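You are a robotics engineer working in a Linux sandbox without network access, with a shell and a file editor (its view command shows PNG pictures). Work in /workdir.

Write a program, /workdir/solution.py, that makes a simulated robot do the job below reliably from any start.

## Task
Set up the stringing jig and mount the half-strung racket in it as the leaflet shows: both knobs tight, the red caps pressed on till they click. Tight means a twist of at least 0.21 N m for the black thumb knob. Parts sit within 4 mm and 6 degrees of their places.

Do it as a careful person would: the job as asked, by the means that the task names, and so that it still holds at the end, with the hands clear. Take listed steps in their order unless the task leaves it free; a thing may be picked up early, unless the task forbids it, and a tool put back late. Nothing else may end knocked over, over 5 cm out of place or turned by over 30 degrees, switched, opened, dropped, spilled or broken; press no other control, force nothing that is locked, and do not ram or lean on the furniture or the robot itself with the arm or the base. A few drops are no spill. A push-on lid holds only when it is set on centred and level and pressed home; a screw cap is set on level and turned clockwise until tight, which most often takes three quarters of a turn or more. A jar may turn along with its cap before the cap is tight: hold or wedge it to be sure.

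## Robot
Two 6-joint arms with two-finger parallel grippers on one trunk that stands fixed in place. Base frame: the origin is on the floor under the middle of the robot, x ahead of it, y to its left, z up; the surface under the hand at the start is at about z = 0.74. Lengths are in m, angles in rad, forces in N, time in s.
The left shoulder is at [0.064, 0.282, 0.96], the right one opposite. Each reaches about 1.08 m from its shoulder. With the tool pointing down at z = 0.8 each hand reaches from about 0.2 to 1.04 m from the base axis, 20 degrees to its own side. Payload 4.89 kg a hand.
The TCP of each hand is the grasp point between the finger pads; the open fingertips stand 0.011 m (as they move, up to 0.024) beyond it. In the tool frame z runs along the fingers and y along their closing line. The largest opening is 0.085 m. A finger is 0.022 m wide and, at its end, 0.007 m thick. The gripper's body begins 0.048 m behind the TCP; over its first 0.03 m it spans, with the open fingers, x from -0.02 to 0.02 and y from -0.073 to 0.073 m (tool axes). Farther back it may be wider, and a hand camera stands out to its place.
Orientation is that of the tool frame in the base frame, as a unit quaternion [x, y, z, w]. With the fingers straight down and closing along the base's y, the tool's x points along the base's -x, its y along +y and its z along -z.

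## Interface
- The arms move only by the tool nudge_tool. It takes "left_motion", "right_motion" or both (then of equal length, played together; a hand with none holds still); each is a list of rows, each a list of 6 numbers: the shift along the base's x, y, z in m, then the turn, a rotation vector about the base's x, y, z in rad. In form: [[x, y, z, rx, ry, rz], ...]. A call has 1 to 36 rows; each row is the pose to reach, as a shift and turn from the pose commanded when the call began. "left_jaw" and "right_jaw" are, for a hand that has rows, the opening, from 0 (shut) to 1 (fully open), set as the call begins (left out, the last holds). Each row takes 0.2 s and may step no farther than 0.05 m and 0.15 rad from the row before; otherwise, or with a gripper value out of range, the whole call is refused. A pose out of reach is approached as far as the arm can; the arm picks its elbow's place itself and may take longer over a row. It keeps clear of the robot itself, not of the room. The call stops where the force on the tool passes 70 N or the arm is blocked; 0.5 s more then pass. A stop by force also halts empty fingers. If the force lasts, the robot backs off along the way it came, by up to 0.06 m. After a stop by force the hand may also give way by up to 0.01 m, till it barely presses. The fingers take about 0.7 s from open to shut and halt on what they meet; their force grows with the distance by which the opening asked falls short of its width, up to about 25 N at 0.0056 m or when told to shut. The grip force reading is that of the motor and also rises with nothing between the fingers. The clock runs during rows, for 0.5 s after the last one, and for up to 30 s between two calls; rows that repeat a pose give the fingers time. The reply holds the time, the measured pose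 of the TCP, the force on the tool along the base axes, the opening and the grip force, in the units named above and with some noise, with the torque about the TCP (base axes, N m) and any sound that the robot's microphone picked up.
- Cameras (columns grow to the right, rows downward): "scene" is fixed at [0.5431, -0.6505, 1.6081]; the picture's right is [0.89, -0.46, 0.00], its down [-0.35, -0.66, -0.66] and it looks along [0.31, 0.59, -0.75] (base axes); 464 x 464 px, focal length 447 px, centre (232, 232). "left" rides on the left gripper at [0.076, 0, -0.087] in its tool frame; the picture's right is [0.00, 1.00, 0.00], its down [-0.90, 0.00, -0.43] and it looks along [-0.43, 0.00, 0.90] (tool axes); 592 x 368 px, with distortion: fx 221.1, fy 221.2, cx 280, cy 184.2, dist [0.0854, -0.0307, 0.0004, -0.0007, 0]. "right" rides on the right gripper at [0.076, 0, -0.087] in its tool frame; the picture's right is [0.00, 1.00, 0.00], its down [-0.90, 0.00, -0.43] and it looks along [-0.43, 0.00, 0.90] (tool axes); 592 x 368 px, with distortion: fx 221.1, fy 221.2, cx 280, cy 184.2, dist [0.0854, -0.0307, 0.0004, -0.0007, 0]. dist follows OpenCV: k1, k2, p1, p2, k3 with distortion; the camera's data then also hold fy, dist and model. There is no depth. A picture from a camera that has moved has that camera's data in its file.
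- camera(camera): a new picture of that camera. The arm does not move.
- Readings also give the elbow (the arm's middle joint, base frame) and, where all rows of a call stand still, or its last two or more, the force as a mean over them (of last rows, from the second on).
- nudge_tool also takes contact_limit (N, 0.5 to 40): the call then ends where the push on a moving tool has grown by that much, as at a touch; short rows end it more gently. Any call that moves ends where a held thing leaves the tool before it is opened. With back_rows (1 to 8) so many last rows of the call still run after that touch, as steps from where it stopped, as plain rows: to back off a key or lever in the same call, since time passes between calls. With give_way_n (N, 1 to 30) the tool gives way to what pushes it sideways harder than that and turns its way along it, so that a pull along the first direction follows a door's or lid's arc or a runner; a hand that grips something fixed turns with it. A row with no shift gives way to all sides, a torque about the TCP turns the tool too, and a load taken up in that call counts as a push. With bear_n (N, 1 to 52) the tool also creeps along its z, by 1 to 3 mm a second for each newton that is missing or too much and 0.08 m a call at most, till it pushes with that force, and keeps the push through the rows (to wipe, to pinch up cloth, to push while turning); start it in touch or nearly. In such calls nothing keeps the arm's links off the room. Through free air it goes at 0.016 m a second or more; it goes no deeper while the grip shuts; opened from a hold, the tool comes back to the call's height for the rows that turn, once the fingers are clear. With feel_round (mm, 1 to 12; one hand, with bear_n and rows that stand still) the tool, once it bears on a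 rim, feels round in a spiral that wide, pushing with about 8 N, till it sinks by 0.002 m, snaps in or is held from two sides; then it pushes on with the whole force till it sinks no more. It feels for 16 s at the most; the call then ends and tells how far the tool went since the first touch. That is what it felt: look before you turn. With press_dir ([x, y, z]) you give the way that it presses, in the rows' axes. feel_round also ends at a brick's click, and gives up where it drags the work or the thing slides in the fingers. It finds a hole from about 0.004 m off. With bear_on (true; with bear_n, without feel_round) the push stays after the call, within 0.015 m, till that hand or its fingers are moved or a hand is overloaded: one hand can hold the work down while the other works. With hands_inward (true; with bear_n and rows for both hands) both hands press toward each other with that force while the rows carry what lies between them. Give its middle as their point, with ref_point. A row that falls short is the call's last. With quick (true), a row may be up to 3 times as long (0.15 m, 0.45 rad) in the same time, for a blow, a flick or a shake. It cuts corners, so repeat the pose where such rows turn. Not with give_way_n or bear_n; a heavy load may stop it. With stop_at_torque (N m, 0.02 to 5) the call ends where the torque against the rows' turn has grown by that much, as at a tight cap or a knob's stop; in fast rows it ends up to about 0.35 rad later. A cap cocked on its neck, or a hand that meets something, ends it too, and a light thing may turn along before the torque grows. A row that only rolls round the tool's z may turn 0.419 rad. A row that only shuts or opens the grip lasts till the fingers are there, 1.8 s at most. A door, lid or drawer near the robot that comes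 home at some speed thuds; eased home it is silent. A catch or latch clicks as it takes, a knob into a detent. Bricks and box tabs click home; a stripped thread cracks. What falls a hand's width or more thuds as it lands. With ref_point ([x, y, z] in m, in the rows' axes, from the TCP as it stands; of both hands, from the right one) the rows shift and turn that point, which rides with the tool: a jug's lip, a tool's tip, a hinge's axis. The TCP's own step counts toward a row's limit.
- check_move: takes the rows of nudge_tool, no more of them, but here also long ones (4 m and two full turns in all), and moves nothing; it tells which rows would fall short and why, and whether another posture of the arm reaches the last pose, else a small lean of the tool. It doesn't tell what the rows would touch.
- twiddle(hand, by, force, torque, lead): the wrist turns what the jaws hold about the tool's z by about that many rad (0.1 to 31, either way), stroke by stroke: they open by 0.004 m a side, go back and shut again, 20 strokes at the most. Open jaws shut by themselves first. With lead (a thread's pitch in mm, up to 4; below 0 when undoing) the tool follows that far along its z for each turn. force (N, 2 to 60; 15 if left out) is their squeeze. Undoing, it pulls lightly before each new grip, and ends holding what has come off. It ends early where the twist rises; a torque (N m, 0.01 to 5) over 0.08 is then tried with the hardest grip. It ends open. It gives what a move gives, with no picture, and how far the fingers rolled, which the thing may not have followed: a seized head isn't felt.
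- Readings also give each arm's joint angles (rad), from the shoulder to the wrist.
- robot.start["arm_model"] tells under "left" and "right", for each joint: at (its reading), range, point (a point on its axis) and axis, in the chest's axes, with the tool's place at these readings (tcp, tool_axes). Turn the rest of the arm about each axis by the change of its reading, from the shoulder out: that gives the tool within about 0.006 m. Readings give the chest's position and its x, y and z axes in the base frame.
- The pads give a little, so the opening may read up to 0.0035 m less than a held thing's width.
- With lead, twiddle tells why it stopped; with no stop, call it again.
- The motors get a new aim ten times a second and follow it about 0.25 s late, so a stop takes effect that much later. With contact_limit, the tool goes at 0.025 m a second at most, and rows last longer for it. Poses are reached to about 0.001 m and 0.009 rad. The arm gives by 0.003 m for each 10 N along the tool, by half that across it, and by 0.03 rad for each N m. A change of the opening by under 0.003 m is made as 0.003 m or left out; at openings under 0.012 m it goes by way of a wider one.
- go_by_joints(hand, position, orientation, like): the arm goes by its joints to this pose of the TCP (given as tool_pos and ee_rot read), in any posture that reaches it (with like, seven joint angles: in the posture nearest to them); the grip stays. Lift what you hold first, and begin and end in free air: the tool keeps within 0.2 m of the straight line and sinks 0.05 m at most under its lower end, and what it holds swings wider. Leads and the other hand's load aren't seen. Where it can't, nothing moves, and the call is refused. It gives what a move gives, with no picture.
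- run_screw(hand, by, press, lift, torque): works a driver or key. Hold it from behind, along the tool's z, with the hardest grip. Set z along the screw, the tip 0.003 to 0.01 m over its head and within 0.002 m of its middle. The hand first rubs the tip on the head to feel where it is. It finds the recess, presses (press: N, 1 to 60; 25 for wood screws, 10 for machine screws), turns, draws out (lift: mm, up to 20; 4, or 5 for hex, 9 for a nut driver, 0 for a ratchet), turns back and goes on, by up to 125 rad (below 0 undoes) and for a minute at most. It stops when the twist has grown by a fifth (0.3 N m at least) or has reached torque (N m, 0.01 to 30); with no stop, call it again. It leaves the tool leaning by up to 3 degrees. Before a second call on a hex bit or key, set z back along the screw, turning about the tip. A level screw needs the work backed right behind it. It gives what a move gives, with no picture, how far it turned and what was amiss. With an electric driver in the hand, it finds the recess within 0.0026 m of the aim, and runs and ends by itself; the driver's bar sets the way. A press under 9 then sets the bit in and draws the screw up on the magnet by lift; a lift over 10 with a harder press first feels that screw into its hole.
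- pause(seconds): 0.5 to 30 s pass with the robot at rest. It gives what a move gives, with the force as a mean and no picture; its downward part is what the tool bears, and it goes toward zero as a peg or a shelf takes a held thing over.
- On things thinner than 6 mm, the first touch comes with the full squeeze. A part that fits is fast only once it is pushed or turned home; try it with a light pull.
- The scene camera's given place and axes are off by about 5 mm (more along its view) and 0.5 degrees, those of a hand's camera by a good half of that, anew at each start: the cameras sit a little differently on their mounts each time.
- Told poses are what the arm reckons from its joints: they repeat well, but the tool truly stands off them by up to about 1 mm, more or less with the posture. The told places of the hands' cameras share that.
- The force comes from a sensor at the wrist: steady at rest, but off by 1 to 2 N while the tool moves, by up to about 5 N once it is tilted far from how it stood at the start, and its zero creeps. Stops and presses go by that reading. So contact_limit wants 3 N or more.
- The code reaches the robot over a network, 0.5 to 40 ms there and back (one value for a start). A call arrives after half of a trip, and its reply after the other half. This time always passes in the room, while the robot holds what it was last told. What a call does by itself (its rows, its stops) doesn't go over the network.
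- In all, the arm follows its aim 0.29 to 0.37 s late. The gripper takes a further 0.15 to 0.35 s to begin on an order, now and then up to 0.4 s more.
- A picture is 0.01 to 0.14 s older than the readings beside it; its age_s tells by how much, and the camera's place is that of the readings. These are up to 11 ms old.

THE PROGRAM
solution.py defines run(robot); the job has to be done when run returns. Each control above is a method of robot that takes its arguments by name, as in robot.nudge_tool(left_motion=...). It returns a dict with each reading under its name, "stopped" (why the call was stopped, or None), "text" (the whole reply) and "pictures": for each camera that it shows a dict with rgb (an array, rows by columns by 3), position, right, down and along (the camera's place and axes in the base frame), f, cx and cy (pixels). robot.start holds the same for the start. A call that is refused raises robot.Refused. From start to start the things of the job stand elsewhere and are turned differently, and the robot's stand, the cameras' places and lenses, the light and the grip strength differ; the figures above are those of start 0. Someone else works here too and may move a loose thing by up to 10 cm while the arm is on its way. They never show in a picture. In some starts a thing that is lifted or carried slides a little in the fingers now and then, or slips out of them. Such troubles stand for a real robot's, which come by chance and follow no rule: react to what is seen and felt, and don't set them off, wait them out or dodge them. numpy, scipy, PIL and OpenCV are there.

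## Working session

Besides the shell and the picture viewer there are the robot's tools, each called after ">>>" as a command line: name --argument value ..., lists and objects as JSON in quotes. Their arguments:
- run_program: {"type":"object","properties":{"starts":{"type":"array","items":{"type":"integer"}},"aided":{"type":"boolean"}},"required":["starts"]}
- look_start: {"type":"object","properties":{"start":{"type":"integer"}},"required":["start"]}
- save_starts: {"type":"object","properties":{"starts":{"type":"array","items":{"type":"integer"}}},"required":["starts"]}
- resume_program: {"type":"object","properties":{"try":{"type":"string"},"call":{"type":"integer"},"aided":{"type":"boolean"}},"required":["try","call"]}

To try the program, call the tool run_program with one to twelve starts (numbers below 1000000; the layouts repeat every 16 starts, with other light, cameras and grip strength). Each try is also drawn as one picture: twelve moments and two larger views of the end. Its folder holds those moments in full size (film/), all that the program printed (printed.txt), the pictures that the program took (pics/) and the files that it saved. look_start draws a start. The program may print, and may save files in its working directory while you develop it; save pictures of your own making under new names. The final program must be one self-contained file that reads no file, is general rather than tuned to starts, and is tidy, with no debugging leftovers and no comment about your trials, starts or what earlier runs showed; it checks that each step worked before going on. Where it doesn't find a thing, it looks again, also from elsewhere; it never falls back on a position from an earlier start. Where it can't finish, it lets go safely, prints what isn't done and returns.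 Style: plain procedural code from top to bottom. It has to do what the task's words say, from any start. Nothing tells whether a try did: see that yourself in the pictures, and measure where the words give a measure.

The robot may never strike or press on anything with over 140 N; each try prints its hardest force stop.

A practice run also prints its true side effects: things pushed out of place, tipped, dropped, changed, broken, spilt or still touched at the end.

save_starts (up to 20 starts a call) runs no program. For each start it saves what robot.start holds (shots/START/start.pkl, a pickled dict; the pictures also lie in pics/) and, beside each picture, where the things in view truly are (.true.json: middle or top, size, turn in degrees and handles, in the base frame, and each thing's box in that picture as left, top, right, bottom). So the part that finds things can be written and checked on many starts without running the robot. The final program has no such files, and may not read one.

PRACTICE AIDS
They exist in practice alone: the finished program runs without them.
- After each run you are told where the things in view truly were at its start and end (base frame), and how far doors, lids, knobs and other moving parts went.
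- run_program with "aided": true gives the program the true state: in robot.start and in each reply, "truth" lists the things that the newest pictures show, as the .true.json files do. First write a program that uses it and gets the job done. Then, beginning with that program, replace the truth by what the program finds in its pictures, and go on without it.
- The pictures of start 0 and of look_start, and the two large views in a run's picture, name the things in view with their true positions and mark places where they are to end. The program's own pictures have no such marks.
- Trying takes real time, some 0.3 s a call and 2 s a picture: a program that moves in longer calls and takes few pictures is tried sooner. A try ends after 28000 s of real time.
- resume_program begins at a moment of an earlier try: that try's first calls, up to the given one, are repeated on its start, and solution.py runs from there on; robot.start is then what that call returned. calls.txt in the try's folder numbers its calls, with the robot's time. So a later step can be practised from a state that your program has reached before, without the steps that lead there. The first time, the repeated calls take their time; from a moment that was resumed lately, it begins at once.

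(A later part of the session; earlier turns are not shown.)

```bash
cd /workdir && ls && wc -l src/*.py && cat src/f_job.py
```

```text
build.py
col0.py
crop.py
ed.py
g1.py
geo0.py
lg.sh
lib0.py
m1.py
m2.py
m3.py
meas0.py
mont.py
off.py
pics
pm.py
runs
shots
solution.py
src
start0
t1.py
t10.py
t11.py
t12.py
t13.py
t14.py
t15.py
t16.py
t17.py
t18.py
t19.py
t2.py
t20.py
t21.py
t22.py
t23.py
t24.py
t25.py
t26.py
t27.py
t28.py
t29.py
t3.py
t30.py
t31.py
t32.py
t33.py
t34.py
t4.py
t5.py
t6.py
t7.py
t8.py
t9.py
v
   244 src/a_model.py
   312 src/b_vision.py
   304 src/c_find.py
   365 src/d_plan.py
   202 src/e_move.py
   465 src/f_job.py
    72 src/vis0.py
   140 src/z_dev.py
    39 src/z_drop.py
    84 src/z_exp.py
  2227 total


# ---------------------------------------------------------------- keeping track of the table

# Points to look at, from the middle of the jig, each with the turn of the camera.
JIG_VIEWS = {"right": [(0, -0.1, -70), (-0.03, -0.03, 0), (0, -0.08, 80)],
             "left": [(-0.05, 0.11, 70), (-0.03, 0.05, 0), (-0.01, 0.11, -80)]}
NEAR_VIEWS = {"right": [(0.06, -0.27, 0), (0.05, -0.46, 0), (-0.09, -0.46, 0), (-0.21, -0.42, 0), (-0.21, -0.24, 0),
                        (-0.08, -0.25, 0)],
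              "left": [(0, 0.3, 0), (-0.18, 0.12, 0), (-0.18, 0.33, 0)]}
FAR_VIEWS = [(0, 0.5, 0), (0.17, 0.5, 0), (0.17, 0.3, 0)]
ROUND_VIEWS = [(-0.06, -0.06, -40), (0.05, -0.06, 40), (0.05, 0.06, -40), (-0.06, 0.06, 40)]
SHOWN = 0.36


def survey():
    """Find the jig, the room's limits and all the parts."""
    jig = find_jig([snap(hand) for hand in HANDS])
    for hand in HANDS:
        jig = jig or find_jig(look(hand, SHOULDER[hand] * [0, 0.3, 0] + [0.8, 0, TABLE], 0, 0.3))
    if jig is None:
        return False
    shots = []
    for hand in JIG_VIEWS:
        views = look_round(hand, jig["pos"], JIG_VIEWS[hand])
        if not views:
            return False
        jig = calibrate(find_jig(views) or jig, views)
        THINGS[:] = [jig, find_leaflet(shots + views, jig)]
        shots += views + look_round(hand, jig["pos"], NEAR_VIEWS[hand])
    find_table_ends(shots, jig)
    shots += look_round("left", jig["pos"], FAR_VIEWS)
    find_table_ends(shots, jig)
    THINGS.extend(find_slabs("board", "wood", BOARD, shots) + find_slabs("cloth", "blue", 0.06, shots))
    take_stock(shots)
    if missing():
        hunt()
    return True


def missing():
    counts = {kind: count - len(of_kind(kind)) for kind, (count, *_) in dict(PARTS, racket=[1]).items()}
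    return {kind: count for kind, count in counts.items() if count > 0}


def find_on_seat(step, shots):
    """Add the part if it has dropped onto this seat. It counts as loose unless it has slid all the way home."""
    kind, seat, known = step[0], seat_of(step), hiding(THINGS)
    shots, rim = facing(shots, middle_of(seat)), seat["pos"] + UP * DEPTHS[kind]
    guesses = [make_thing(kind, seat["pos"] + UP * lift, seat["rot"]) for lift in np.arange(0, DEPTHS[kind], 0.005)]
    askew = [yaw(way) @ pitch(tip) @ yaw(-way) @ seat["rot"] for way in range(0, 360, 15) for tip in (8, 16, 24, 32)]
    guesses += scan([make_thing(kind, rim, rot) for rot in askew], shift_grid(0.004, 0.004, 0.002, (-0.008, -0.004, 0)),
                    shots, [], 2)[:3]
    fits = [fit(guess, shots, known, (0.001, 0.001, 0.003, 4, 4, 4)) for guess in guesses]
    best = max((dict(thing, score=likeness(thing, shots, known), square=False) for thing in fits), key=score_of)
    if best["score"] > SURE:
        home = kind not in TIGHT and middle_of(best)[2] < middle_of(seat)[2] + 0.002 and lean(best) < 5
        THINGS.append(seat if home else best)


def take_stock(shots):
    """Add what is missing and can be found in these pictures."""
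    step = ROBOT["step"]
    if step and step[0] in PARTS and step[0] in missing() and not is_filled(step):
        find_on_seat(step, shots)
    wanted = missing()
    if wanted.pop("racket", 0):
        THINGS.extend(filter(None, [find_racket(shots, hiding(THINGS))]))
    THINGS.extend(find_parts(wanted, shots, THINGS))
    if not of_kind("awl stand"):
        THINGS.extend([stand_of(awl) for awl in of_kind("awl") if lean(awl) < 12])


def hunt(point=None):
    """Look for what is missing: round this point first, where more may have moved, then all over the table."""
    if point is not None:
        shots = look_round(nearer_hand(point), point, ROUND_VIEWS)
        forget(*gone_near(point, shots))
        take_stock(shots)
    if missing():
        centre, jitter = of_kind("jig")[0]["pos"], np.random.uniform(-0.03, 0.03, 3)
        take_stock([shot for hand in HANDS for shot in look_round(
            hand, centre + jitter, JIG_VIEWS[hand] + NEAR_VIEWS[hand] + FAR_VIEWS * (hand == "left"))])


def refit(thing, shots):
    """The thing as these pictures show it, near where it was."""
    known = all_but(thing)
    if thing["kind"] == "racket":
        return fit(thing, shots, hiding(known), RACKET_PLAY, thing["rot"])
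    seen = settle(thing, shots, known)
    if thing.get("square"):
        same = scored(fit(thing, shots, hiding_for(thing, known), FLAT_PLAY), shots, known)
        return same if same["score"] > 0.75 * seen["score"] else seen
    return seen


def sighting(thing, shots, known):
    """1 if the pictures show the thing at its pose, -1 if they show that place without it, 0 if they cannot tell."""
    score, views = edge_likeness(thing, shots, hiding_for(thing, known))
    return int(views > 0.35) if score > SHOWN else -int(views > 0.6)


def gone_near(point, shots, *left_out):
    """The loose parts round the point that are no longer where they were."""
    near = [thing for thing in all_but(*left_out) if thing["kind"] in PARTS and "seat" not in thing
            and np.linalg.norm(middle_of(thing) - point) < 0.17]
    return [thing for thing in near if sighting(thing, shots, all_but(thing)) < 0
            and sighting(refit(thing, shots), shots, all_but(thing)) < 0]


def track(thing, shots):
    """Bring the thing's pose up to date. If it or a part near it has gone, look for that and give False."""
    seen, middle = refit(thing, shots), middle_of(thing)
    verdict = sighting(seen, shots[-1:], all_but(thing))
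    if verdict > 0:
        thing.update(seen)
    gone = [thing] if verdict < 0 else gone_near(middle, shots[-1:], thing)
    if gone:
        forget(*gone)
        hunt(middle_of(gone[0]))
    return not gone


# ---------------------------------------------------------------- taking a part

def pick(plan):
    """Look at the part afresh and grip it. False if things are not as planned."""
    hand, thing, grip, way = plan["hand"], plan["thing"], plan["grip"], plan["start"]
    width = grips_for(thing["kind"])["width"][grip]
    pos, rot = tool_for(thing, grip, way)
    spin = np.degrees(np.arctan2(-rot[1, 0], -rot[0, 0]))
    shots = [] if thing.get("square") else look(hand, middle_of(thing), spin - 80 * np.sign(spin), 0.15)
    thing["failed"] = thing.get("failed", []) + [rot]
    if not travel(hand, pos, rot, **jaw(hand, width + 2 * GAP)):
        return False
    maps = height_maps(all_but(thing))
    planned = way_cost(thing, hand, grip, way, maps)
    for _ in range(2):
        shots.append(snap(hand))
        if (not track(thing, shots) or way_cost(thing, hand, grip, way, maps) > max(2 * planned, 1)
                or np.linalg.norm(rotation_vector(tool_for(thing, grip, way)[1] @ rot.T)) > 0.6):
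            thing["failed"].pop()
            return False
        pos, rot = tool_for(thing, grip, way)
        above = pos + way_out(rot) * max(0.03, highest(thing) + 0.036 - pos[2])
        if not follow(hand, [(np.r_[above[:2], max(above[2], tool_height(hand))], rot), (above, rot)], 0.03, 1):
            return False
    follow(hand, [(pos, rot)], 0.005, contact_limit=5)
    if np.linalg.norm(tool(hand)[0] - pos) > 0.0025:
        return False
    stand_still(hand, 4, **jaw(hand, 0))
    if not -0.0045 < opening(hand) - width < 0.002:
        stand_still(hand, 4, **jaw(hand, max(opening(hand), width) + 2 * GAP))
        return False
    forget(thing)
    note_held(hand, dict(thing, width=width, pads=UP * grips_for(thing["kind"])["height"][grip]))
    HELD[hand]["pos"][1] -= to_base(HELD[hand], HELD[hand]["pads"])[1]
    return True


def drag(plan):
    """Draw a part along under the shut fingertips, and look where it has ended up."""
    hand, pos, rot, shift = plan["hand"], plan["pos"], plan["rot"], plan["shift"]
    if travel(hand, pos, rot, **jaw(hand, 0)) and follow(hand, [(pos + 0.012 * UP, rot)], 0.02):
        if not lower(hand, pos[2] - 0.008, 3, 0.002):
            rows = np.outer(ramp(np.arange(36), 3, 33), np.r_[shift, 0, 0, 0])
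            call("nudge_tool", bear_n=5, press_dir=[0, 0, -1], **{hand + "_motion": rows.tolist()})
    rise(hand)
    forget(plan["thing"])
    hunt(middle_of(plan["thing"]) + shift)


def holds(hand):
    return opening(hand) > 0.6 * HELD[hand]["width"]


def check_load(hand, shot):
    """See how far the part has slid down between the fingers. Gives it as it is now."""
    pos, rot = tool(hand)
    thing = carried(hand, pos, rot)
    axes = np.column_stack([unit(np.cross(rot[:, 1], UP)), rot[:, 1], way_out(rot)])
    slides, play = (0, 0.005, 0.01), (0.0003, 0.0003, 0.004, 0.5, 1, 0.5)
    if thing["kind"] == "racket":
        slides, play = (0,), (0.001, 0.0003, 0.001, 0.5, 2, 0.3)
    best = dict(thing, score=0)
    for slide in slides:
        guess = dict(thing, pos=thing["pos"] - slide * axes[:, 2])
        seen = fit(guess, [shot], [], play, axes, (7, 5, 3, 2, 1.5), to_base(thing, thing["pads"]))
        seen["score"] = edge_likeness(seen, [shot], [])[0] * (0.9 if slide else 1)
        best = max(best, seen, key=score_of)
    note_held(hand, best)
    return best


def let_go(hand):
    stand_still(hand, 4, **jaw(hand, max(opening(hand) + GAP, HELD[hand]["width"] + 2 * GAP)))
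    HELD[hand] = None
    rise(hand)


# ---------------------------------------------------------------- setting a part in its place

# The leaflet's steps: each part's kind and where its foot belongs on the jig.
STEPS = [*[("end post", *rod, PLATE) for rod in RODS[::-1]],
         *[("side post", *pin, PLATE) for pin in SIDE_PINS],
         ("shaft rest", *REST_PIN, PLATE),
         *[("clamp", *bracket, PLATE) for bracket in BRACKETS],
         ("racket", 0, 0, STRINGS),
         *[("disc", *rod, 0.081) for rod in RODS],
         *[("knob", *rod, 0.0925) for rod in RODS],
         *[("cap", *pin, 0.081) for pin in SIDE_PINS],
         ("awl", *AWL_HOLDER, 0.02),
         ("spool", *SPOOL_PIN, PLATE)]
# How far each kind goes down from its first touch with its pin, rod or bracket, and how much of that is not free.
DEPTHS = {"end post": 0.089, "side post": 0.02, "shaft rest": 0.02, "clamp": 0.006, "racket": 0.029, "disc": 0.024,
          "knob": 0.0115, "cap": 0.014, "awl": 0.046, "spool": 0.032}
TIGHT = {"knob": 0.005, "cap": 0.003}
KNOB_TORQUE = 0.3


def seat_of(step):
    jig = of_kind("jig")[0]
    rot = jig["rot"] @ (yaw(90) @ pitch(90) if step[0] == "racket" else LEVEL)
    return dict(make_thing(step[0], to_base(jig, np.array(step[1:])), rot), seat=step, screwed=step[0] == "knob")


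def check_jig(shots, loads, play):
    jig = of_kind("jig")[0]
    jig.update(fit(jig, shots, hiding(all_but(jig)) + loads, (play, play, 0, 0, 0, 150 * play),
                   reaches=(5, 4, 3, 2, 1.5, 1.5)))
    for thing in THINGS:
        if "seat" in thing:
            thing.update(seat_of(thing["seat"]))


def tool_at(hand, goal, rot):
    """The pose of the tool, turned nearly like rot, that puts the held thing on the goal."""
    held = HELD[hand]
    rot = Rotation.align_vectors(goal["rot"][:, 2], rot @ held["rot"][:, 2])[0].as_matrix() @ rot
    if goal["kind"] in ("clamp", "racket"):
        x, y, _ = rot @ held["rot"][:, 0] @ goal["rot"]
        rot = turn(-np.arctan(y / x) * goal["rot"][:, 2]) @ rot
    return goal["pos"] - rot @ held["pos"], rot


def hover(hand, goal, rot):
    """Bring the part just over its goal, aiming by two pictures. Gives the tool's place with the part at the goal."""
    depth = DEPTHS[goal["kind"]] if "seat" in goal else 0
    if not carry(hand, *tool_at(hand, goal, rot)):
        return None
    for play in (0.002, 0.0007):
        shot = snap(hand)
        load = check_load(hand, shot)
        if "seat" in goal:
            check_jig([shot], [load], play)
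            goal.update(seat_of(goal["seat"]))
        pos, rot = tool_at(hand, goal, rot)
        level = max(tool_height(hand), pos[2] + depth + 0.008)
        if not follow(hand, [(np.r_[pos[:2], level], rot), (pos + UP * (depth + 0.008), rot)], 0.02) or not holds(hand):
            return None
    return pos


def hop_in(hand, rim):
    """Tap round about with the tip of the awl till it passes the rim. Rubbing would swing it in the fingers."""
    (x, y, _), rot = tool(hand)
    across = unit(rot[:2, 1])
    taps = sorted(((0.0016 * (i + j % 2 / 2), 0.0014 * j) for i in range(-3, 4) for j in range(-2, 3)),
                  key=lambda tap: np.hypot(tap[0], 1.7 * tap[1]))
    for forward, sideways in taps[1:22]:
        spot = [x, y] + forward * across[::-1] * [1, -1] + sideways * across
        top = tool_height(hand) + 0.004
        follow(hand, [(np.r_[tool(hand)[0][:2], top], rot), (np.r_[spot, top], rot)], 0.002, 1)
        if lower(hand, rim - 0.006, 3, 0.0015) or not holds(hand):
            return


def sink(hand, kind, level):
    """Lower the part as far as it goes freely, feeling for the way in where it bears. Tells whether it is down."""
    rim, level = level + DEPTHS[kind], level + TIGHT.get(kind, 0)
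    slack = min(0.005, (rim - level) / 2)
    free = lower(hand, rim - 0.005, 3 if kind == "awl" else 4, 0.0015)
    for attempt in range(3):
        if free:
            lower(hand, level - 0.004, 6, 0.003)
        before = tool_height(hand)
        if before < level + slack or attempt == 2 or not holds(hand):
            break
        if kind == "awl":
            hop_in(hand, rim)
        else:
            stand_still(hand, 3, bear_n=9, feel_round=3, press_dir=[0, 0, -1])
        free = tool_height(hand) > level + slack / 2
        if tool_height(hand) > before - 0.001:
            break
    return holds(hand) and tool_height(hand) < level + slack


def press_home(hand, clicks):
    """Press the held cap down, harder each time, till one more click has been heard than this many."""
    for force in (14, 19, 25, 32):
        if ROBOT["clicks"] == clicks and holds(hand):
            stand_still(hand, 5, bear_n=force, press_dir=[0, 0, -1])
    return ROBOT["clicks"] > clicks


def tighten(hand):
    """Screw the held knob down till it stands the torque."""
    return any("torque asked for" in (call("twiddle", hand=hand, by=20, force=20, torque=KNOB_TORQUE, lead=1.0) or "")
               for _ in range(6))


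def insert(hand, goal, rot):
    """Put the held part in its seat, aiming anew if it does not go in."""
    kind, clicks = goal["kind"], ROBOT["clicks"]
    for _ in range(3):
        pos = hover(hand, goal, rot) if holds(hand) else None
        if pos is not None and sink(hand, kind, pos[2]):
            if kind == "knob":
                goal["loose"] = not tighten(hand)
            if kind != "cap" or press_home(hand, clicks):
                return True
    return False


def set_down(hand, goal, rot):
    for _ in range(2):
        pos = hover(hand, goal, rot) if holds(hand) else None
        if pos is not None:
            lower(hand, pos[2] - 0.006, 3, 0.002)
            return holds(hand)
    return False


def is_seated(thing, shots):
    known = all_but(thing)
    return any(sighting(fit(thing, [shot], hiding(known), (0.001, 0.001, 0.001, 1, 1, 1)), [shot], known) > 0
               for shot in shots)


def confirm(thing, shots):
    """See that a part is in its seat. If it shows up elsewhere instead, it counts as loose again."""
    middle, thing["unseen"] = middle_of(thing), False
    if is_seated(thing, shots):
        return
    shots = look_round(nearer_hand(middle), middle, ROUND_VIEWS)
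    if is_seated(thing, shots):
        return
    forget(thing)
    before = list(THINGS)
    take_stock(shots)
    hunt()
    found = [other for other in all_but(*before) if other["kind"] == thing["kind"]]
    if not found or np.linalg.norm(middle_of(found[0]) - middle) < 0.004:
        THINGS[:] = all_but(*found) + [dict(thing, unseen=not found)]


def confirm_racket(racket):
    """Measure how the head lies between the posts. If it is off or rides on one, the racket counts as loose again."""
    shots, known = look_round(nearer_hand(racket["pos"]), racket["pos"], ROUND_VIEWS), all_but(racket)
    if len(shots) < 2:
        racket["unseen"] = True
        return
    check_jig(shots, [], 0.002)
    seen = fit(racket, shots, hiding(known), (0.01, 0.01, 0.01, 3, 3, 3), reaches=(8, 6, 4, 3, 2, 2))
    off = to_base(seen, racket["shape"]["frame"]) - to_base(racket, racket["shape"]["frame"])
    if sighting(seen, shots, known) < 0:
        confirm(racket, shots)
    elif max(np.linalg.norm(off.mean(0)[:2]), off[:, 2].max() - 0.002) > 0.0027 + 0.0006 * ROBOT["reseats"]:
        ROBOT["reseats"] += 1
        THINGS[:] = known + [make_thing("racket", seen["pos"], seen["rot"])]


def put_back(hand, pos, rot):
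    """Take the held part back to where the tool took it up."""
    if not any(holds(hand) and carry(hand, pos, rot) for _ in range(2)):
        return False
    lower(hand, pos[2] - 0.002, 3)
    return holds(hand)


def deliver(plan):
    """Take the held part to its goal and let go. Put it back if it will not go in; look for it if it falls."""
    hand, goal, taken_at = plan["hand"], plan["goal"], tool(plan["hand"])
    if not (insert if "seat" in goal else set_down)(hand, goal, tool_for(goal, plan["grip"], plan["end"])[1]):
        goal = plan["thing"] if put_back(hand, *taken_at) else None
    if goal is None and holds(hand):
        lower(hand, TABLE, 4)
    point = tool(hand)[0]
    let_go(hand)
    if goal is None:
        hunt(point)
        return
    THINGS.append(goal)
    if goal["kind"] == "racket" and "seat" in goal:
        confirm_racket(goal)
    elif "seat" in goal:
        confirm(goal, [snap(hand)])
    else:
        goal["square"] = goal.get("square", True)
        track(goal, [snap(hand)])


# ---------------------------------------------------------------- the job

def is_filled(step):
    return any(thing.get("seat") == step for thing in THINGS)


def is_done(step):
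    return any(thing.get("seat") == step and not thing.get("loose") for thing in THINGS)


def loose_parts(kind):
    """The parts of this kind that are still to be set. One that has fallen onto the jig goes before the others."""
    loose = [thing for thing in of_kind(kind) if "seat" not in thing]
    return [thing for thing in loose if floor_at(middle_of(thing), THINGS) > TABLE] or loose


def do_step(step):
    ROBOT["step"] = step
    for _ in range(14):
        if is_filled(step):
            break
        loose = loose_parts(step[0])
        plan = plan_step(loose, seat_of(step), THINGS) if loose else dict(cost=np.inf)
        if plan["cost"] < np.inf:
            if pick(plan):
                deliver(plan)
            continue
        ROBOT["searches"] += 1
        if ROBOT["searches"] > 6:
            break
        plan = plan_drag(loose[0], THINGS) if loose and step[0] in PARTS else None
        if plan:
            drag(plan)
        else:
            forget(*loose)
            hunt(middle_of(loose[0]) if loose else None)
    return is_done(step)


def check_all():
    centre = of_kind("jig")[0]["pos"]
    shots = look_round("left", centre, JIG_VIEWS["left"][1:])
    for thing in list(THINGS):
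        if thing["kind"] in ("cap", "knob", "awl", "spool"):
            confirm(thing, shots)


def run(robot):
    ROBOT.update(controls=robot, reply=robot.start, step=None, clicks=0, searches=0, reseats=0)
    HELD.update(left=None, right=None)
    THINGS.clear()
    if survey() and all(do_step(step) for step in STEPS):
        check_all()
        all(do_step(step) for step in STEPS)
    for hand in HANDS:
        go_home(hand)
    undone = [step[0] for step in STEPS if not is_done(step)]
    unseen = [thing["kind"] for thing in THINGS if thing.get("unseen")]
    print("Not done: " + ", ".join(undone) if undone else "Done: every part is in its place.")
    if unseen:
        print("Felt to be in place, but not confirmed by sight: " + ", ".join(unseen))
```

```bash
cd /workdir && cat src/e_move.py
```

```text
# ---------------------------------------------------------------- moving and looking

HOME = {"left": np.array([0.42, 0.36, 1.06]), "right": np.array([0.42, -0.36, 1.06])}
ROBOT = dict(controls=None, reply=None, step=None, clicks=0, searches=0, reseats=0)
# What each hand holds, as a thing in the frame of its tool.
HELD = {"left": None, "right": None}
# Everything known on the table.
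THINGS = []


def call(control, **arguments):
    """Use a control of the robot and count the clicks heard meanwhile. Gives why it stopped, if it did."""
    try:
        ROBOT["reply"] = getattr(ROBOT["controls"], control)(**arguments)
    except ROBOT["controls"].Refused:
        return "refused"
    heard = "".join(line for line in ROBOT["reply"]["text"].splitlines() if line.startswith("heard"))
    ROBOT["clicks"] += "snap" in heard or "click" in heard
    return ROBOT["reply"]["stopped"]


def tool(hand):
    reply = ROBOT["reply"]
    return np.array(reply[hand + "_tool_pos"]), Rotation.from_quat(reply[hand + "_ee_rot"]).as_matrix()


def tool_height(hand):
    return tool(hand)[0][2]


def opening(hand):
    return ROBOT["reply"][hand + "_width"]


def all_but(*left_out):
    return [thing for thing in THINGS if not any(thing is other for other in left_out)]


def forget(*things):
    THINGS[:] = all_but(*things)


def of_kind(kind):
    return [thing for thing in THINGS if thing["kind"] == kind]


def carried(hand, pos, rot):
    """Where the held thing is when the tool is at this pose."""
    return dict(HELD[hand], pos=pos + rot @ HELD[hand]["pos"], rot=rot @ HELD[hand]["rot"])


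def note_held(hand, thing):
    pos, rot = tool(hand)
    HELD[hand] = dict(thing, pos=(thing["pos"] - pos) @ rot, rot=rot.T @ thing["rot"])


def rotation_vector(rot):
    return Rotation.from_matrix(rot).as_rotvec()


def jaw(hand, width):
    return {hand + "_jaw": float(np.clip(width / WIDEST, 0, 1))}


def follow(hand, poses, step=0.046, rest=2, **options):
    """Take the tool through these poses and let it settle. Tells whether it got there without a stop."""
    path = [tool(hand)]
    for pos, rot in poses:
        shift, swing = pos - path[-1][0], rotation_vector(rot @ path[-1][1].T)
        count = int(max(np.linalg.norm(shift) / step, np.linalg.norm(swing) / 0.135)) + 1
        path += [(pos - k / count * shift, turn(-k / count * swing) @ rot) for k in range(count)][::-1]
    path = path[1:]
    while path:
        pos, rot = tool(hand)
        swings = [rotation_vector(r @ rot.T) for _, r in path[:33]]
        count = next((k for k, swing in enumerate(swings) if np.linalg.norm(swing) > 2), len(swings))
        rows = [np.r_[p - pos, swing] for (p, _), swing in zip(path[:count], swings)]
        if not rows or np.linalg.norm(rows[0][:3]) > 0.06:
            return False
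        if np.linalg.norm(rows[0][:3]) > 0.048 or np.linalg.norm(rows[0][3:]) > 0.145:
            rows.insert(0, rows[0] / 2)
        path = path[count:]
        options[hand + "_motion"] = np.array(rows + rows[-1:] * (0 if path else rest)).tolist()
        if call("nudge_tool", **options):
            return False
    return np.linalg.norm(tool(hand)[0] - poses[-1][0]) < 0.005


def stand_still(hand, rows, **options):
    return call("nudge_tool", **{hand + "_motion": [[0.0] * 6] * rows}, **options)


def lower(hand, level, limit, step=0.004):
    """Go straight down to this level, or till the tool bears on something with this force."""
    pos, rot = tool(hand)
    return follow(hand, [(np.r_[pos[:2], level], rot)], step, 1, contact_limit=limit)


def raised(hand, pos, rot):
    """The pose straight above this one at which the hand and its load pass over everything."""
    bottom = min((pos + 0.03 * rot[:, 2])[2] - 0.04 * np.linalg.norm(rot[2, :2]), (BODY_SKIN @ rot.T + pos)[:, 2].min())
    if HELD[hand]:
        bottom = min(bottom, lowest(carried(hand, pos, rot)))
    return pos + UP * max(0, TRAVEL - bottom), rot


def rise(hand):
    pos, rot = tool(hand)
    if raised(hand, pos, rot)[0][2] < pos[2] + 0.003:
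        return True
    first = pos + 0.03 * way_out(rot)
    return follow(hand, [(first, rot), raised(hand, first, rot)], 0.02, 1)


def poses_along(hand, corners, rot, step, angle):
    """Poses along the corners, at most a step and an angle apart, on which the tool turns from how it is to rot."""
    corners, start_rot = np.array(corners), tool(hand)[1]
    marks = np.r_[0, np.cumsum(np.linalg.norm(np.diff(corners, axis=0), axis=1) + 1e-6)]
    rolls = roll_of(hand, corners[0], start_rot), roll_of(hand, corners[-1], rot)
    swing = np.hypot(rolls[1] - rolls[0], np.radians(angle_between(start_rot[:, 2], rot[:, 2])) * 1.5)
    poses = []
    for share in np.linspace(0, 1, int(max(marks[-1] / step, swing / angle)) + 2):
        point = np.array([np.interp(share * marks[-1], marks, axis) for axis in corners.T])
        fingers = unit(start_rot[:, 2] + share * (rot - start_rot)[:, 2])
        poses.append((point, with_roll(hand, point, fingers, np.interp(share, (0, 1), rolls))))
    return poses


def travel(hand, pos, rot, **options):
    """Take the empty hand straight up, then across to the pose above this one. The other hand makes room first."""
    if np.linalg.norm(pos - HOME[hand]) > 0.01:
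        go_home(HANDS[hand == "left"])
    if not rise(hand) and not rise(hand):
        return False
    poses = poses_along(hand, [tool(hand)[0], raised(hand, pos, rot)[0]], rot, 0.044, 0.115)
    return follow(hand, [raised(hand, *pose) for pose in poses[1:]], **options)


def skimming(hand, poses, points, heights):
    """The poses, each only as high as it takes for the arm and these points of the tool to clear the heights."""
    floors = []
    for pos, rot in poses:
        cloud = np.vstack([points @ rot.T + pos, arm_skin(hand, pos, rot)])
        floors.append(min(pos[2] + (heights_under(heights, cloud) - cloud[:, 2]).max(), raised(hand, pos, rot)[0][2]))
    floors[0] = max(floors[0], poses[0][0][2])
    apart = abs(np.subtract.outer(*[np.arange(len(poses))] * 2))
    levels = (floors - 0.008 * np.maximum(apart - 1, 0)).max(1)
    return [(np.r_[pos[:2], level], rot) for (pos, rot), level in zip(poses, levels)]


def hazard(hand, poses):
    """How much harm a fall on this way could do. A way beyond the arm's reach comes last."""
    places, rots = (np.array(column) for column in zip(*poses))
    risks = (places[:, 2] - TABLE) * (1 + 4 * edge_risk(places))
    lift = (places[0, 2] - tool_height(hand)) / 0.02
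    return risks.sum() + risks[0] * lift + 99 * (stretch(hand, places, rots) > REACH).sum()


def carry(hand, pos, rot):
    """Take the load to just above this pose, on a way that is low and keeps off the table's edges."""
    held, start, maps = HELD[hand], tool(hand)[0], height_maps(THINGS)
    heights = np.maximum(np.maximum(maps[0], TABLE) + 0.012, maps[-1]) + 0.004
    box = block("any", *zip(held["shape"]["low"].min(0), held["shape"]["high"].max(0)))
    points = np.vstack([to_base(held, skin([box], 0.008)), finger_skin(held["width"])])
    detours = [[]] + [[spot] for middle in (start, (start + pos) / 2) for spot in ring(middle, 0.08, 1)[0]]
    ways = [skimming(hand, poses_along(hand, [start, *detour, pos], rot, 0.01, 0.055), points, heights)
            for detour in detours]
    way = min(ways, key=functools.partial(hazard, hand))
    return follow(hand, way[:1] + way[:-1:2] + way[-1:], 0.026)


def go_home(hand):
    if np.linalg.norm(tool(hand)[0] - HOME[hand]) > 0.01:
        travel(hand, HOME[hand], DOWN)


def snap(hand):
    return make_shot(hand, ROBOT["controls"].camera(camera=hand)["pictures"][hand], *tool(hand), opening(hand))


def look(hand, point, spin, distance=0.18):
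    """A picture of the point, with the camera turned by spin (degrees) about it and leaning as little as it must."""
    maps, points = height_maps(THINGS), np.vstack([finger_skin(WIDEST), BODY_SKIN])
    rots = np.array([yaw(way) @ pitch(tip) @ yaw(spin + extra - way) @ DOWN for extra in (0, 40, -40)
                     for tip in range(0, 50, 6) for way in range(0, 360, 20)])
    places = point - distance * rots[:, :, 2]
    places[:, 2] = np.maximum(places[:, 2], TRAVEL + 0.045)
    spans = stretch(hand, places, rots)
    for k in np.argsort(np.arange(len(rots)) // 18 + spans):
        if spans[k] < REACH - 0.004 and crowding(maps, points @ rots[k].T + places[k]) == 0:
            return [snap(hand)] if travel(hand, places[k], rots[k], **jaw(hand, WIDEST)) else []
    return []


def look_round(hand, centre, views):
    return [shot for x, y, spin in views for shot in look(hand, np.r_[centre[:2] + [x, y], TABLE], spin)]


def nearer_hand(point):
    return min(HANDS, key=lambda hand: np.linalg.norm(point - SHOULDER[hand]))
```

```bash
cd /workdir && cat src/a_model.py src/z_dev.py
```

```text
"""Set up the stringing jig and mount the racket in it, in the order of the leaflet.

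Every thing is a dict with a kind, a position (the middle of its foot) and a rotation. Things are
found by fitting the edges of their shapes to the pictures of the hand cameras. Each grip is
planned against these shapes, and each step is checked by touch and by a new picture.
"""
import functools
import itertools

import cv2
import numpy as np
from scipy import ndimage
from scipy.spatial.transform import Rotation

# ---------------------------------------------------------------- shapes

TABLE = 0.74
BOARD = 0.008
PLATE = 0.016
STRINGS = 0.076
WIDEST = 0.085
UP = np.array([0.0, 0.0, 1.0])
LEVEL = np.eye(3)


def turn(vector):
    return Rotation.from_rotvec(vector).as_matrix()


def yaw(degrees):
    return turn([0, 0, np.radians(degrees)])


def pitch(degrees):
    return turn([0, np.radians(degrees), 0])


def unit(vector):
    return vector / np.linalg.norm(vector, axis=-1, keepdims=True)


def angle_between(a, b):
    return np.degrees(np.arccos(np.clip(unit(a) @ unit(b), -1, 1)))


def cylinder(colour, radius, z0, z1, x=0.0, y=0.0):
    return True, colour, (x - radius, y - radius, z0), (x + radius, y + radius, z1)


def block(colour, xs, ys, zs):
    return False, colour, (min(xs), min(ys), min(zs)), (max(xs), max(ys), max(zs))


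def hole(radius, z, x=0.0, y=0.0):
    return cylinder("hole", radius, z - 0.0003, z + 0.0003, x, y)


def spaced(a, b, gap):
    """Points about gap apart between a and b, and the vectors from one to the next."""
    a, b = np.array(a, float), np.array(b, float)
    count = max(1, round(np.linalg.norm(b - a) / gap))
    return a + np.outer((np.arange(count) + 0.5) / count, b - a), np.tile((b - a) / count, (count, 1))


def ring(middle, radius, gap):
    count = max(8, round(2 * np.pi * radius / gap))
    angles = np.arange(count) * 2 * np.pi / count
    spokes = radius * np.column_stack([np.cos(angles), np.sin(angles), 0 * angles])
    return middle + spokes, np.cross(UP, spokes) * 2 * np.pi / count


def make_shape(solids, gap=0.0025):
    """Upright cylinders and blocks, with their edges and with the corners of each."""
    lines, corners = [], []
    for is_round, _, low, high in solids:
        if is_round:
            ends = [np.array([(low[0] + high[0]) / 2, (low[1] + high[1]) / 2, z]) for z in (low[2], high[2])]
            rims = [ring(end, (high[0] - low[0]) / 2, gap) for end in ends]
            lines += rims
            corners.append(np.vstack([rim[0] for rim in rims]))
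        else:
            points = np.array([(x, y, z) for x, _, _ in (low, high) for _, y, _ in (low, high)
                               for _, _, z in (low, high)])
            lines += [spaced(points[i], points[i + k], gap) for i in range(8) for k in (1, 2, 4) if not i & k]
            corners.append(points)
    low, high = (np.array([solid[k] for solid in solids]) for k in (2, 3))
    return dict(round=np.array([solid[0] for solid in solids]), colours=np.array([solid[1] for solid in solids]),
                low=low, high=high, corners=corners, gap=gap, middle=(low.min(0) + high.max(0)) / 2,
                radius=np.linalg.norm(high.max(0) - low.min(0)) / 2,
                points=np.vstack([line[0] for line in lines]), steps=np.vstack([line[1] for line in lines]))


RODS = [(0.0, -0.111), (0.0, 0.111)]
SIDE_PINS = [(0.0921, 0.075), (0.0921, -0.0713), (-0.0921, 0.075), (-0.0921, -0.0713)]
BRACKETS = [(-0.022, 0.035), (0.022, -0.035)]
REST_PIN = (0.0, -0.285)
SPOOL_PIN = (-0.062, 0.172)
AWL_HOLDER = (0.062, 0.172)


def jig_solids():
    solids = [block("floor", (-0.1115, 0.1115), (-0.149, 0.2085), (0, PLATE)),
              block("floor", (-0.0177, 0.0177), (-0.3024, -0.149), (0, PLATE)),
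              block("any", (-0.107, -0.0886), (-0.05, 0.05), (PLATE - 0.001, PLATE + 0.0001)),
              cylinder("any", 0.0036, PLATE, 0.048, *SPOOL_PIN),
              cylinder("any", 0.0078, PLATE, 0.066, *AWL_HOLDER), hole(0.0025, 0.066, *AWL_HOLDER)]
    solids += [cylinder("any", 0.0027, PLATE, 0.105, *rod) for rod in RODS]
    solids += [cylinder("any", 0.0036, PLATE, 0.036, *pin) for pin in SIDE_PINS + [REST_PIN]]
    for x, y in BRACKETS:
        for end in (-1, 1):
            solids.append(block("any", (x - 0.0165, x + 0.0165), (y + end * 0.0225, y + end * 0.0255), (PLATE, 0.022)))
            solids += [block("any", (x + side * 0.0135, x + side * 0.0165), (y + end * 0.0082, y + end * 0.0225),
                             (PLATE, 0.022)) for side in (-1, 1)]
    return solids


def racket_shape():
    """The racket has its z along the shaft, from the middle of the head, and its x across the strings."""
    angles = np.linspace(0, 2 * np.pi, 160, endpoint=False)
    power = np.where(np.sin(angles) > 0, 2.35, 2.1)
    spokes = (abs(np.cos(angles)) ** power + abs(np.sin(angles)) ** power) ** (-1 / power)
    frame = spokes[:, None] * np.column_stack([0 * angles, 0.0965 * np.cos(angles), 0.124 * np.sin(angles)])
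    shape = make_shape([cylinder("orange", 0.0133, -0.5413, -0.375), cylinder("orange", 0.0068, -0.375, -0.3318),
                        cylinder("any", 0.0035, -0.3318, -0.127),
                        block("floor", (-0.0005, 0.0005), (-0.031, 0.031), (-0.12, 0.12))]
                       + [block("any", *zip(point - [0.004, 0.003, 0.003], point + [0.004, 0.003, 0.003]))
                          for point in frame[::2]])
    bands = [ring(UP * z, 0.0133, 0.002) for z in (-0.5413, -0.5108, -0.4682)] + [ring(UP * -0.3318, 0.0068, 0.002)]
    points, steps = (np.vstack(column) for column in zip(*bands))
    return dict(shape, points=points, steps=steps, frame=frame, gap=0.004)


SHAPES = {
    "jig": make_shape(jig_solids(), 0.004),
    "racket": racket_shape(),
    "end post": make_shape([cylinder("metal", 0.0198, 0, 0.008), cylinder("metal", 0.0128, 0.008, 0.045),
                            cylinder("metal", 0.0198, 0.045, 0.055), cylinder("metal", 0.0053, 0.055, 0.065),
                            hole(0.0033, 0), hole(0.0033, 0.065)]),
    "side post": make_shape([cylinder("blue", 0.0137, 0, 0.055), cylinder("metal", 0.0049, 0.055, 0.0742),
                             cylinder("metal", 0.0024, 0.0742, 0.079), hole(0.0045, 0)]),
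    "shaft rest": make_shape([cylinder("green", 0.0118, 0, 0.05), cylinder("black", 0.0148, 0.05, 0.056),
                              hole(0.0045, 0)]),
    "clamp": make_shape([block("brass", (-0.0124, 0.0124), (-0.0216, 0.0216), (0, 0.0115)),
                         cylinder("any", 0.003, 0.0115, 0.034),
                         block("brass", (-0.0063, 0.0063), (-0.0148, 0.0148), (0.034, 0.0525)),
                         block("any", (-0.002, 0.002), (-0.0138, 0.0138), (0.0525, 0.058))]),
    "disc": make_shape([cylinder("white", 0.0209, 0, 0.0083), cylinder("white", 0.0102, 0.0083, 0.0115),
                        hole(0.003, 0), hole(0.003, 0.0115)]),
    "knob": make_shape([cylinder("brass", 0.0085, 0.001, 0.0072), cylinder("black", 0.0156, 0.0072, 0.024),
                        hole(0.003, 0.001)]),
    "cap": make_shape([cylinder("red", 0.0148, 0, 0.0174), hole(0.005, 0)]),
    "awl": make_shape([cylinder("any", 0.0011, 0, 0.046), cylinder("yellow", 0.0042, 0.046, 0.0515),
                       cylinder("yellow", 0.0072, 0.0515, 0.093), cylinder("yellow", 0.0047, 0.093, 0.098)]),
    "awl stand": make_shape([cylinder("any", 0.0108, 0, 0.0495)]),
    "leaflet": make_shape([block("any", (0, 0.001), (-0.21, 0.21), (0, 0.297))], 0.006),
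    "spool": make_shape([cylinder("purple", 0.0237, 0, 0.0256), hole(0.0045, 0), hole(0.0044, 0.0256)]),
}

# For each kind of loose part: how many there are, the colour to look for, and the score of a fit beyond doubt.
PARTS = {"cap": (4, "red", 0.58), "spool": (1, "purple", 0.52), "side post": (4, "blue", 0.42),
         "shaft rest": (1, "green", 0.48), "clamp": (2, "brass", 0.42), "awl": (1, "yellow", 0.42),
         "disc": (2, "white", 0.45), "knob": (2, "black", 0.5), "end post": (2, "metal", 0.48)}


def make_thing(kind, pos, rot=LEVEL, shape=None):
    return dict(kind=kind, shape=shape or SHAPES[kind], pos=np.array(pos, float), rot=rot)


def to_base(thing, points):
    return points @ thing["rot"].T + thing["pos"]


def to_own(thing, points):
    return (points - thing["pos"]) @ thing["rot"]


def middle_of(thing):
    return to_base(thing, thing["shape"]["middle"])


def lowest(thing):
    return to_base(thing, np.vstack(thing["shape"]["corners"]))[:, 2].min()


def highest(thing):
    return to_base(thing, np.vstack(thing["shape"]["corners"]))[:, 2].max()


def lean(thing):
    return angle_between(thing["rot"][:, 2], UP)


def body_of(shape):
    """Which of its solids is the largest, and where the middle of that lies."""
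    body = (shape["high"] - shape["low"]).prod(1).argmax()
    return body, (shape["low"][body] + shape["high"][body]) / 2


def turned_over(thing):
    middle, rot = body_of(thing["shape"])[1], thing["rot"] @ pitch(180)
    return dict(thing, pos=to_base(thing, middle) - rot @ middle, rot=rot)


def first_hits(shape, eye, rays, shrink=0.0):
    """For rays from the eye: where each first meets the shape (in ray lengths), and which solid that is."""
    low, high = (shape["low"] + shrink - eye).T[..., None], (shape["high"] - shrink - eye).T[..., None]
    rays = np.where(abs(rays) < 1e-9, 1e-9, rays).T.copy()[:, None]
    a, b = low / rays, high / rays
    enter, leave = np.minimum(a, b).max(0), np.maximum(a, b).min(0)
    (x, y, _), (radius, _, _) = (low + high)[:, shape["round"]] / 2, (high - low)[:, shape["round"]] / 2
    square = rays[0] ** 2 + rays[1] ** 2
    along = (rays[0] * x + rays[1] * y) / square
    half = np.sqrt(np.maximum(along ** 2 - (x * x + y * y - radius ** 2) / square, 0))
    enter[shape["round"]] = np.maximum(enter[shape["round"]], along - half)
    leave[shape["round"]] = np.minimum(leave[shape["round"]], along + half)
    enter[(leave <= enter) | (enter <= 0)] = np.inf
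    return enter.min(0), enter.argmin(0)


def distances(shape, points):
    """Distance of each point from the shape, below zero inside it."""
    over = abs(points[:, None] - (shape["low"] + shape["high"]) / 2)
    over[:, shape["round"], 0] = np.hypot(over[:, shape["round"], 0], over[:, shape["round"], 1])
    over[:, shape["round"], 1] = -1
    over -= (shape["high"] - shape["low"]) / 2
    return (np.linalg.norm(np.maximum(over, 0), axis=2) + np.minimum(over.max(2), 0)).min(1)


def fingertip(width):
    """How far the fingertips stand beyond the TCP at this opening."""
    return np.sqrt(0.0575 ** 2 - (width / 2 - 0.0057) ** 2) - 0.0328


def finger_solids(width):
    tip, inner = fingertip(width), width / 2
    links = [(0.011, inner, inner + 0.0075, tip - 0.0375, tip),
             (0.011, inner + 0.007, inner + 0.0145, tip - 0.045, tip - 0.016),
             (0.0195, inner + 0.002, inner + 0.033, tip - 0.062, tip - 0.036),
             (0.02, 0, min(0.073, inner + 0.052), -0.095, -0.048)]
    return [block("any", (-x, x), (side * y0, side * y1), (z0, z1)) for x, y0, y1, z0, z1 in links for side in (-1, 1)]


HAND_BODY = [cylinder("any", 0.043, -0.3, -0.07), block("any", (0.04, 0.1), (-0.02, 0.02), (-0.125, -0.075)),
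             block("any", (-0.065, -0.03), (-0.025, 0.025), (-0.14, -0.075))]


# ================= development harness
import pickle, time, base64, zlib
np.set_printoptions(precision=4, suppress=True, linewidth=170)
import builtins
SAID = []
def print(*a):
    line = ' '.join(str(x) for x in a)
    with open('log.txt', 'a') as f:
        f.write(line + '\n')
    if '!!' in line or line.startswith(('Not done', 'Done', 'Felt')): SAID.append(line[:50].strip())
_run = run
def run(robot):
    try:
        _run(robot)
    finally:
        builtins.print('; '.join(SAID)[-500:], '%.0fs' % (time.time() - DEV['t0']))
DEV = dict(calls=0, pics=0, truth=None, t0=time.time())
_call, _snap, _pick, _place, _hunt, _do_step, _check_load, _check_jig, _survey = call, snap, pick, deliver, hunt, do_step, check_load, check_jig, survey
NAMES={'cap':'red','spool':'purple','awl':'yellow','side post':'blue side','shaft rest':'green','clamp':'brass','disc':'white','knob':'black','end post':'silver','racket':'half','jig':'stringing'}
def vs(t):
    c=[x for x in DEV['truth'] or [] if x['name'].startswith(NAMES.get(t['kind'],'?'))]
    if not c: return ''
    x=min(c,key=lambda x:np.linalg.norm(x['centre']-middle_of(t)))
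    d=(middle_of(t)-x['centre'])*1000
    return 'err %s tilt %.1f/%s'%(d.round(1),lean(t),x['tilt']) if np.linalg.norm(d)<45 else 'no truth near'
def call(control, **a):
    DEV['calls'] += 1
    t0 = time.time()
    stop = _call(control, **a)
    r = ROBOT['reply']
    if stop == 'refused': print('!! REFUSED', control, a)
    DEV['wait'] = DEV.get('wait', 0) + time.time() - t0
    h = a.get('hand') or ('left' if 'left_motion' in a else 'right')
    opts = {k: (round(v, 3) if isinstance(v, float) else v) for k, v in a.items() if not k.endswith('motion') and k not in ('hand', 'press_dir')}
    print('  #%d t%.0f %s %s n%d %s -> %s w%.4f F%s T%s %s' % (DEV['calls'], r['time'], control[:5], h[0], len(a.get(h + '_motion', [])), opts or '', np.array(r[h + '_tool_pos']), r[h + '_width'],
          np.array(r[h + '_force']).round(1), np.array(r[h + '_torque']).round(2), (r['stopped'] or '').split(';')[0].replace('the force on the tool changed by as much as was asked','TOUCH')))
    extra = [l for l in r['text'].splitlines() if not l.startswith(('left_', 'right_', 'time', 'chest', 'truth')) and 'joints allow' not in l and l != r['stopped']]
    if extra: print('     |', ' / '.join(extra)[:600])
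    return stop
_follow = follow
def follow(hand, poses, *a, **k):
    ok = _follow(hand, poses, *a, **k)
    if ok: print('       miss', ((tool(hand)[0] - poses[-1][0]) * 1000).round(1), np.degrees(rotation_vector(tool(hand)[1] @ poses[-1][1].T)).round(2))
    return ok
def snap(hand):
    DEV['calls'] += 1
    t0 = time.time()
    r = ROBOT['controls'].camera(camera=hand)
    DEV['cam'] = DEV.get('cam', 0) + time.time() - t0
    DEV['truth'] = r.get('truth')
    args = (hand, r['pictures'][hand], *tool(hand), opening(hand))
    with open('s%04d.pkl' % DEV['calls'], 'wb') as f:
        pickle.dump(dict(args=args, truth=DEV['truth'], state=state()), f)
    print('  #%d snap %s' % (DEV['calls'], hand))
    return dict(make_shot(*args), name=DEV['calls'])
def slim(t):
    return t and {k: v for k, v in t.items() if k != 'shape' or v is not SHAPES.get(t['kind'])}
def state():
    return dict(things=[slim(t) for t in THINGS], held={h: slim(t) for h, t in HELD.items()}, mount=MOUNT, cast=CAST, room=ROOM, calls=DEV['calls'])
def restore(s):
    fat = lambda t: t and dict(t, shape=t.get('shape') or SHAPES[t['kind']])
    THINGS[:] = [fat(t) for t in s['things']]
    HELD.update({h: fat(t) for h, t in s['held'].items()})
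    MOUNT.update(s['mount']); CAST.update(s['cast']); ROOM.update(s['room']); DEV['calls'] = s['calls']
def pick(plan):
    t = plan['thing']; DEV['kind'] = t['kind']
    print('PICK %s at %s lean %.0f by %s tilt %d cost %.1f to %s' % (t['kind'], middle_of(t), lean(t), plan['hand'], grips_for(t['kind'])['tilt'][plan['grip']], plan['cost'], plan['goal'].get('seat') or plan['goal']['pos']))
    ok = _pick(plan)
    print(' picked' if ok else ' !! NOT PICKED ' + t['kind'] + '   ' * 20, 'score %.2f' % t.get('score', -1), vs(t))
    return ok
def deliver(plan):
    _place(plan)
    t = THINGS[-1]
    print(' placed' if any(t is plan['goal'] for t in THINGS) else ' !! NOT PLACED %s' % plan['goal']['kind'], vs(plan['goal']))
_sink, _sighting = sink, sighting
def sink(hand, kind, level):
    ok = _sink(hand, kind, level)
    print('   left to go %.1f' % (1000 * (tool_height(hand) - level)), '' if ok else '!! NOT SUNK ' + kind)
    return ok
def sighting(thing, shots, known):
    e, v = edge_likeness(thing, shots, hiding_for(thing, known))
    if v > 0.3 and (e < 0.5 or 'seat' in thing or thing['kind'] == DEV.get('kind')): print('   shown %s %.2f views %.1f lean %.1f' % (thing['kind'], e, v, lean(thing)), vs(thing))
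    return _sighting(thing, shots, known)
def hunt(point=None):
    print('!! HUNT', *missing(), '   ' * 20, point)
    _hunt(point)
    print('   after hunt', missing())
def check_load(hand, shot):
    before = carried(hand, *tool(hand))
    t = _check_load(hand, shot)
    print('   load moved %s mm %s deg like %.2f' % (((t['pos'] - before['pos']) @ tool(hand)[1] * 1000).round(1), np.degrees(rotation_vector(t['rot'] @ before['rot'].T) @ tool(hand)[1]).round(1), edge_likeness(t, [shot], [])[0]), vs(t))
    return t
_carry = carry
def carry(hand, pos, rot):
    global follow
    inner = follow
    def spy(h, poses, *a, **k):
        print('   carry', ' '.join('%.0f' % (1000 * (lowest(carried(h, *p)) - TABLE)) for p in poses), 'via', poses[len(poses) // 3][0])
        return inner(h, poses, *a, **k)
    follow = spy
    try:
        return _carry(hand, pos, rot)
    finally:
        follow = inner
def check_jig(shot, load, play):
    jig = of_kind('jig')[0]; was = jig['pos']
    _check_jig(shot, load, play)
    print('   jig moved %s mm at %s yaw %.2f' % (((jig['pos'] - was) * 1000).round(1)[:2], jig['pos'], np.degrees(jig['rot'][1, 0])))
_confirm_racket = confirm_racket
def confirm_racket(r):
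    _confirm_racket(r)
    t = of_kind('racket')
    print('   racket check', '!! RESEAT' if not t or t[0] is not r else 'ok', ((t[0]['pos'] - r['pos']) * 1000).round(1) if t else '', vs(r))
def survey():
    if RESUME:
        restore(pickle.loads(zlib.decompress(base64.b64decode(RESUME))))
        call('pause', seconds=0.5)
        return True
    ok = _survey()
    print('SURVEY', ROOM, 'missing', missing(), ' '.join('%s%.0f' % (t['kind'][:4], 100 * t.get('score', 0)) for t in THINGS), '%.0fs' % (time.time() - DEV['t0']))
    with open('cp00.pkl', 'wb') as f:
        pickle.dump(state(), f)
    if missing(): print('!! missing', missing())
    return ok
def do_step(step):
    k = STEPS.index(step)
    if k >= UNTIL:
        return False
    if is_done(step):
        return True
    with open('cp%02d.pkl' % k, 'wb') as f:
        pickle.dump(state(), f)
    print('STEP %d %s after call %d, %.0fs (moves %.0f, cam %.0f)' % (k, step, DEV['calls'], time.time() - DEV['t0'], DEV.get('wait', 0), DEV.get('cam', 0)))
    ok = _do_step(step)
    with open('cp%02d.pkl' % (k + 1), 'wb') as f:
        pickle.dump(state(), f)
    if not ok: print('!! STEP FAILED', step)
    return ok
```

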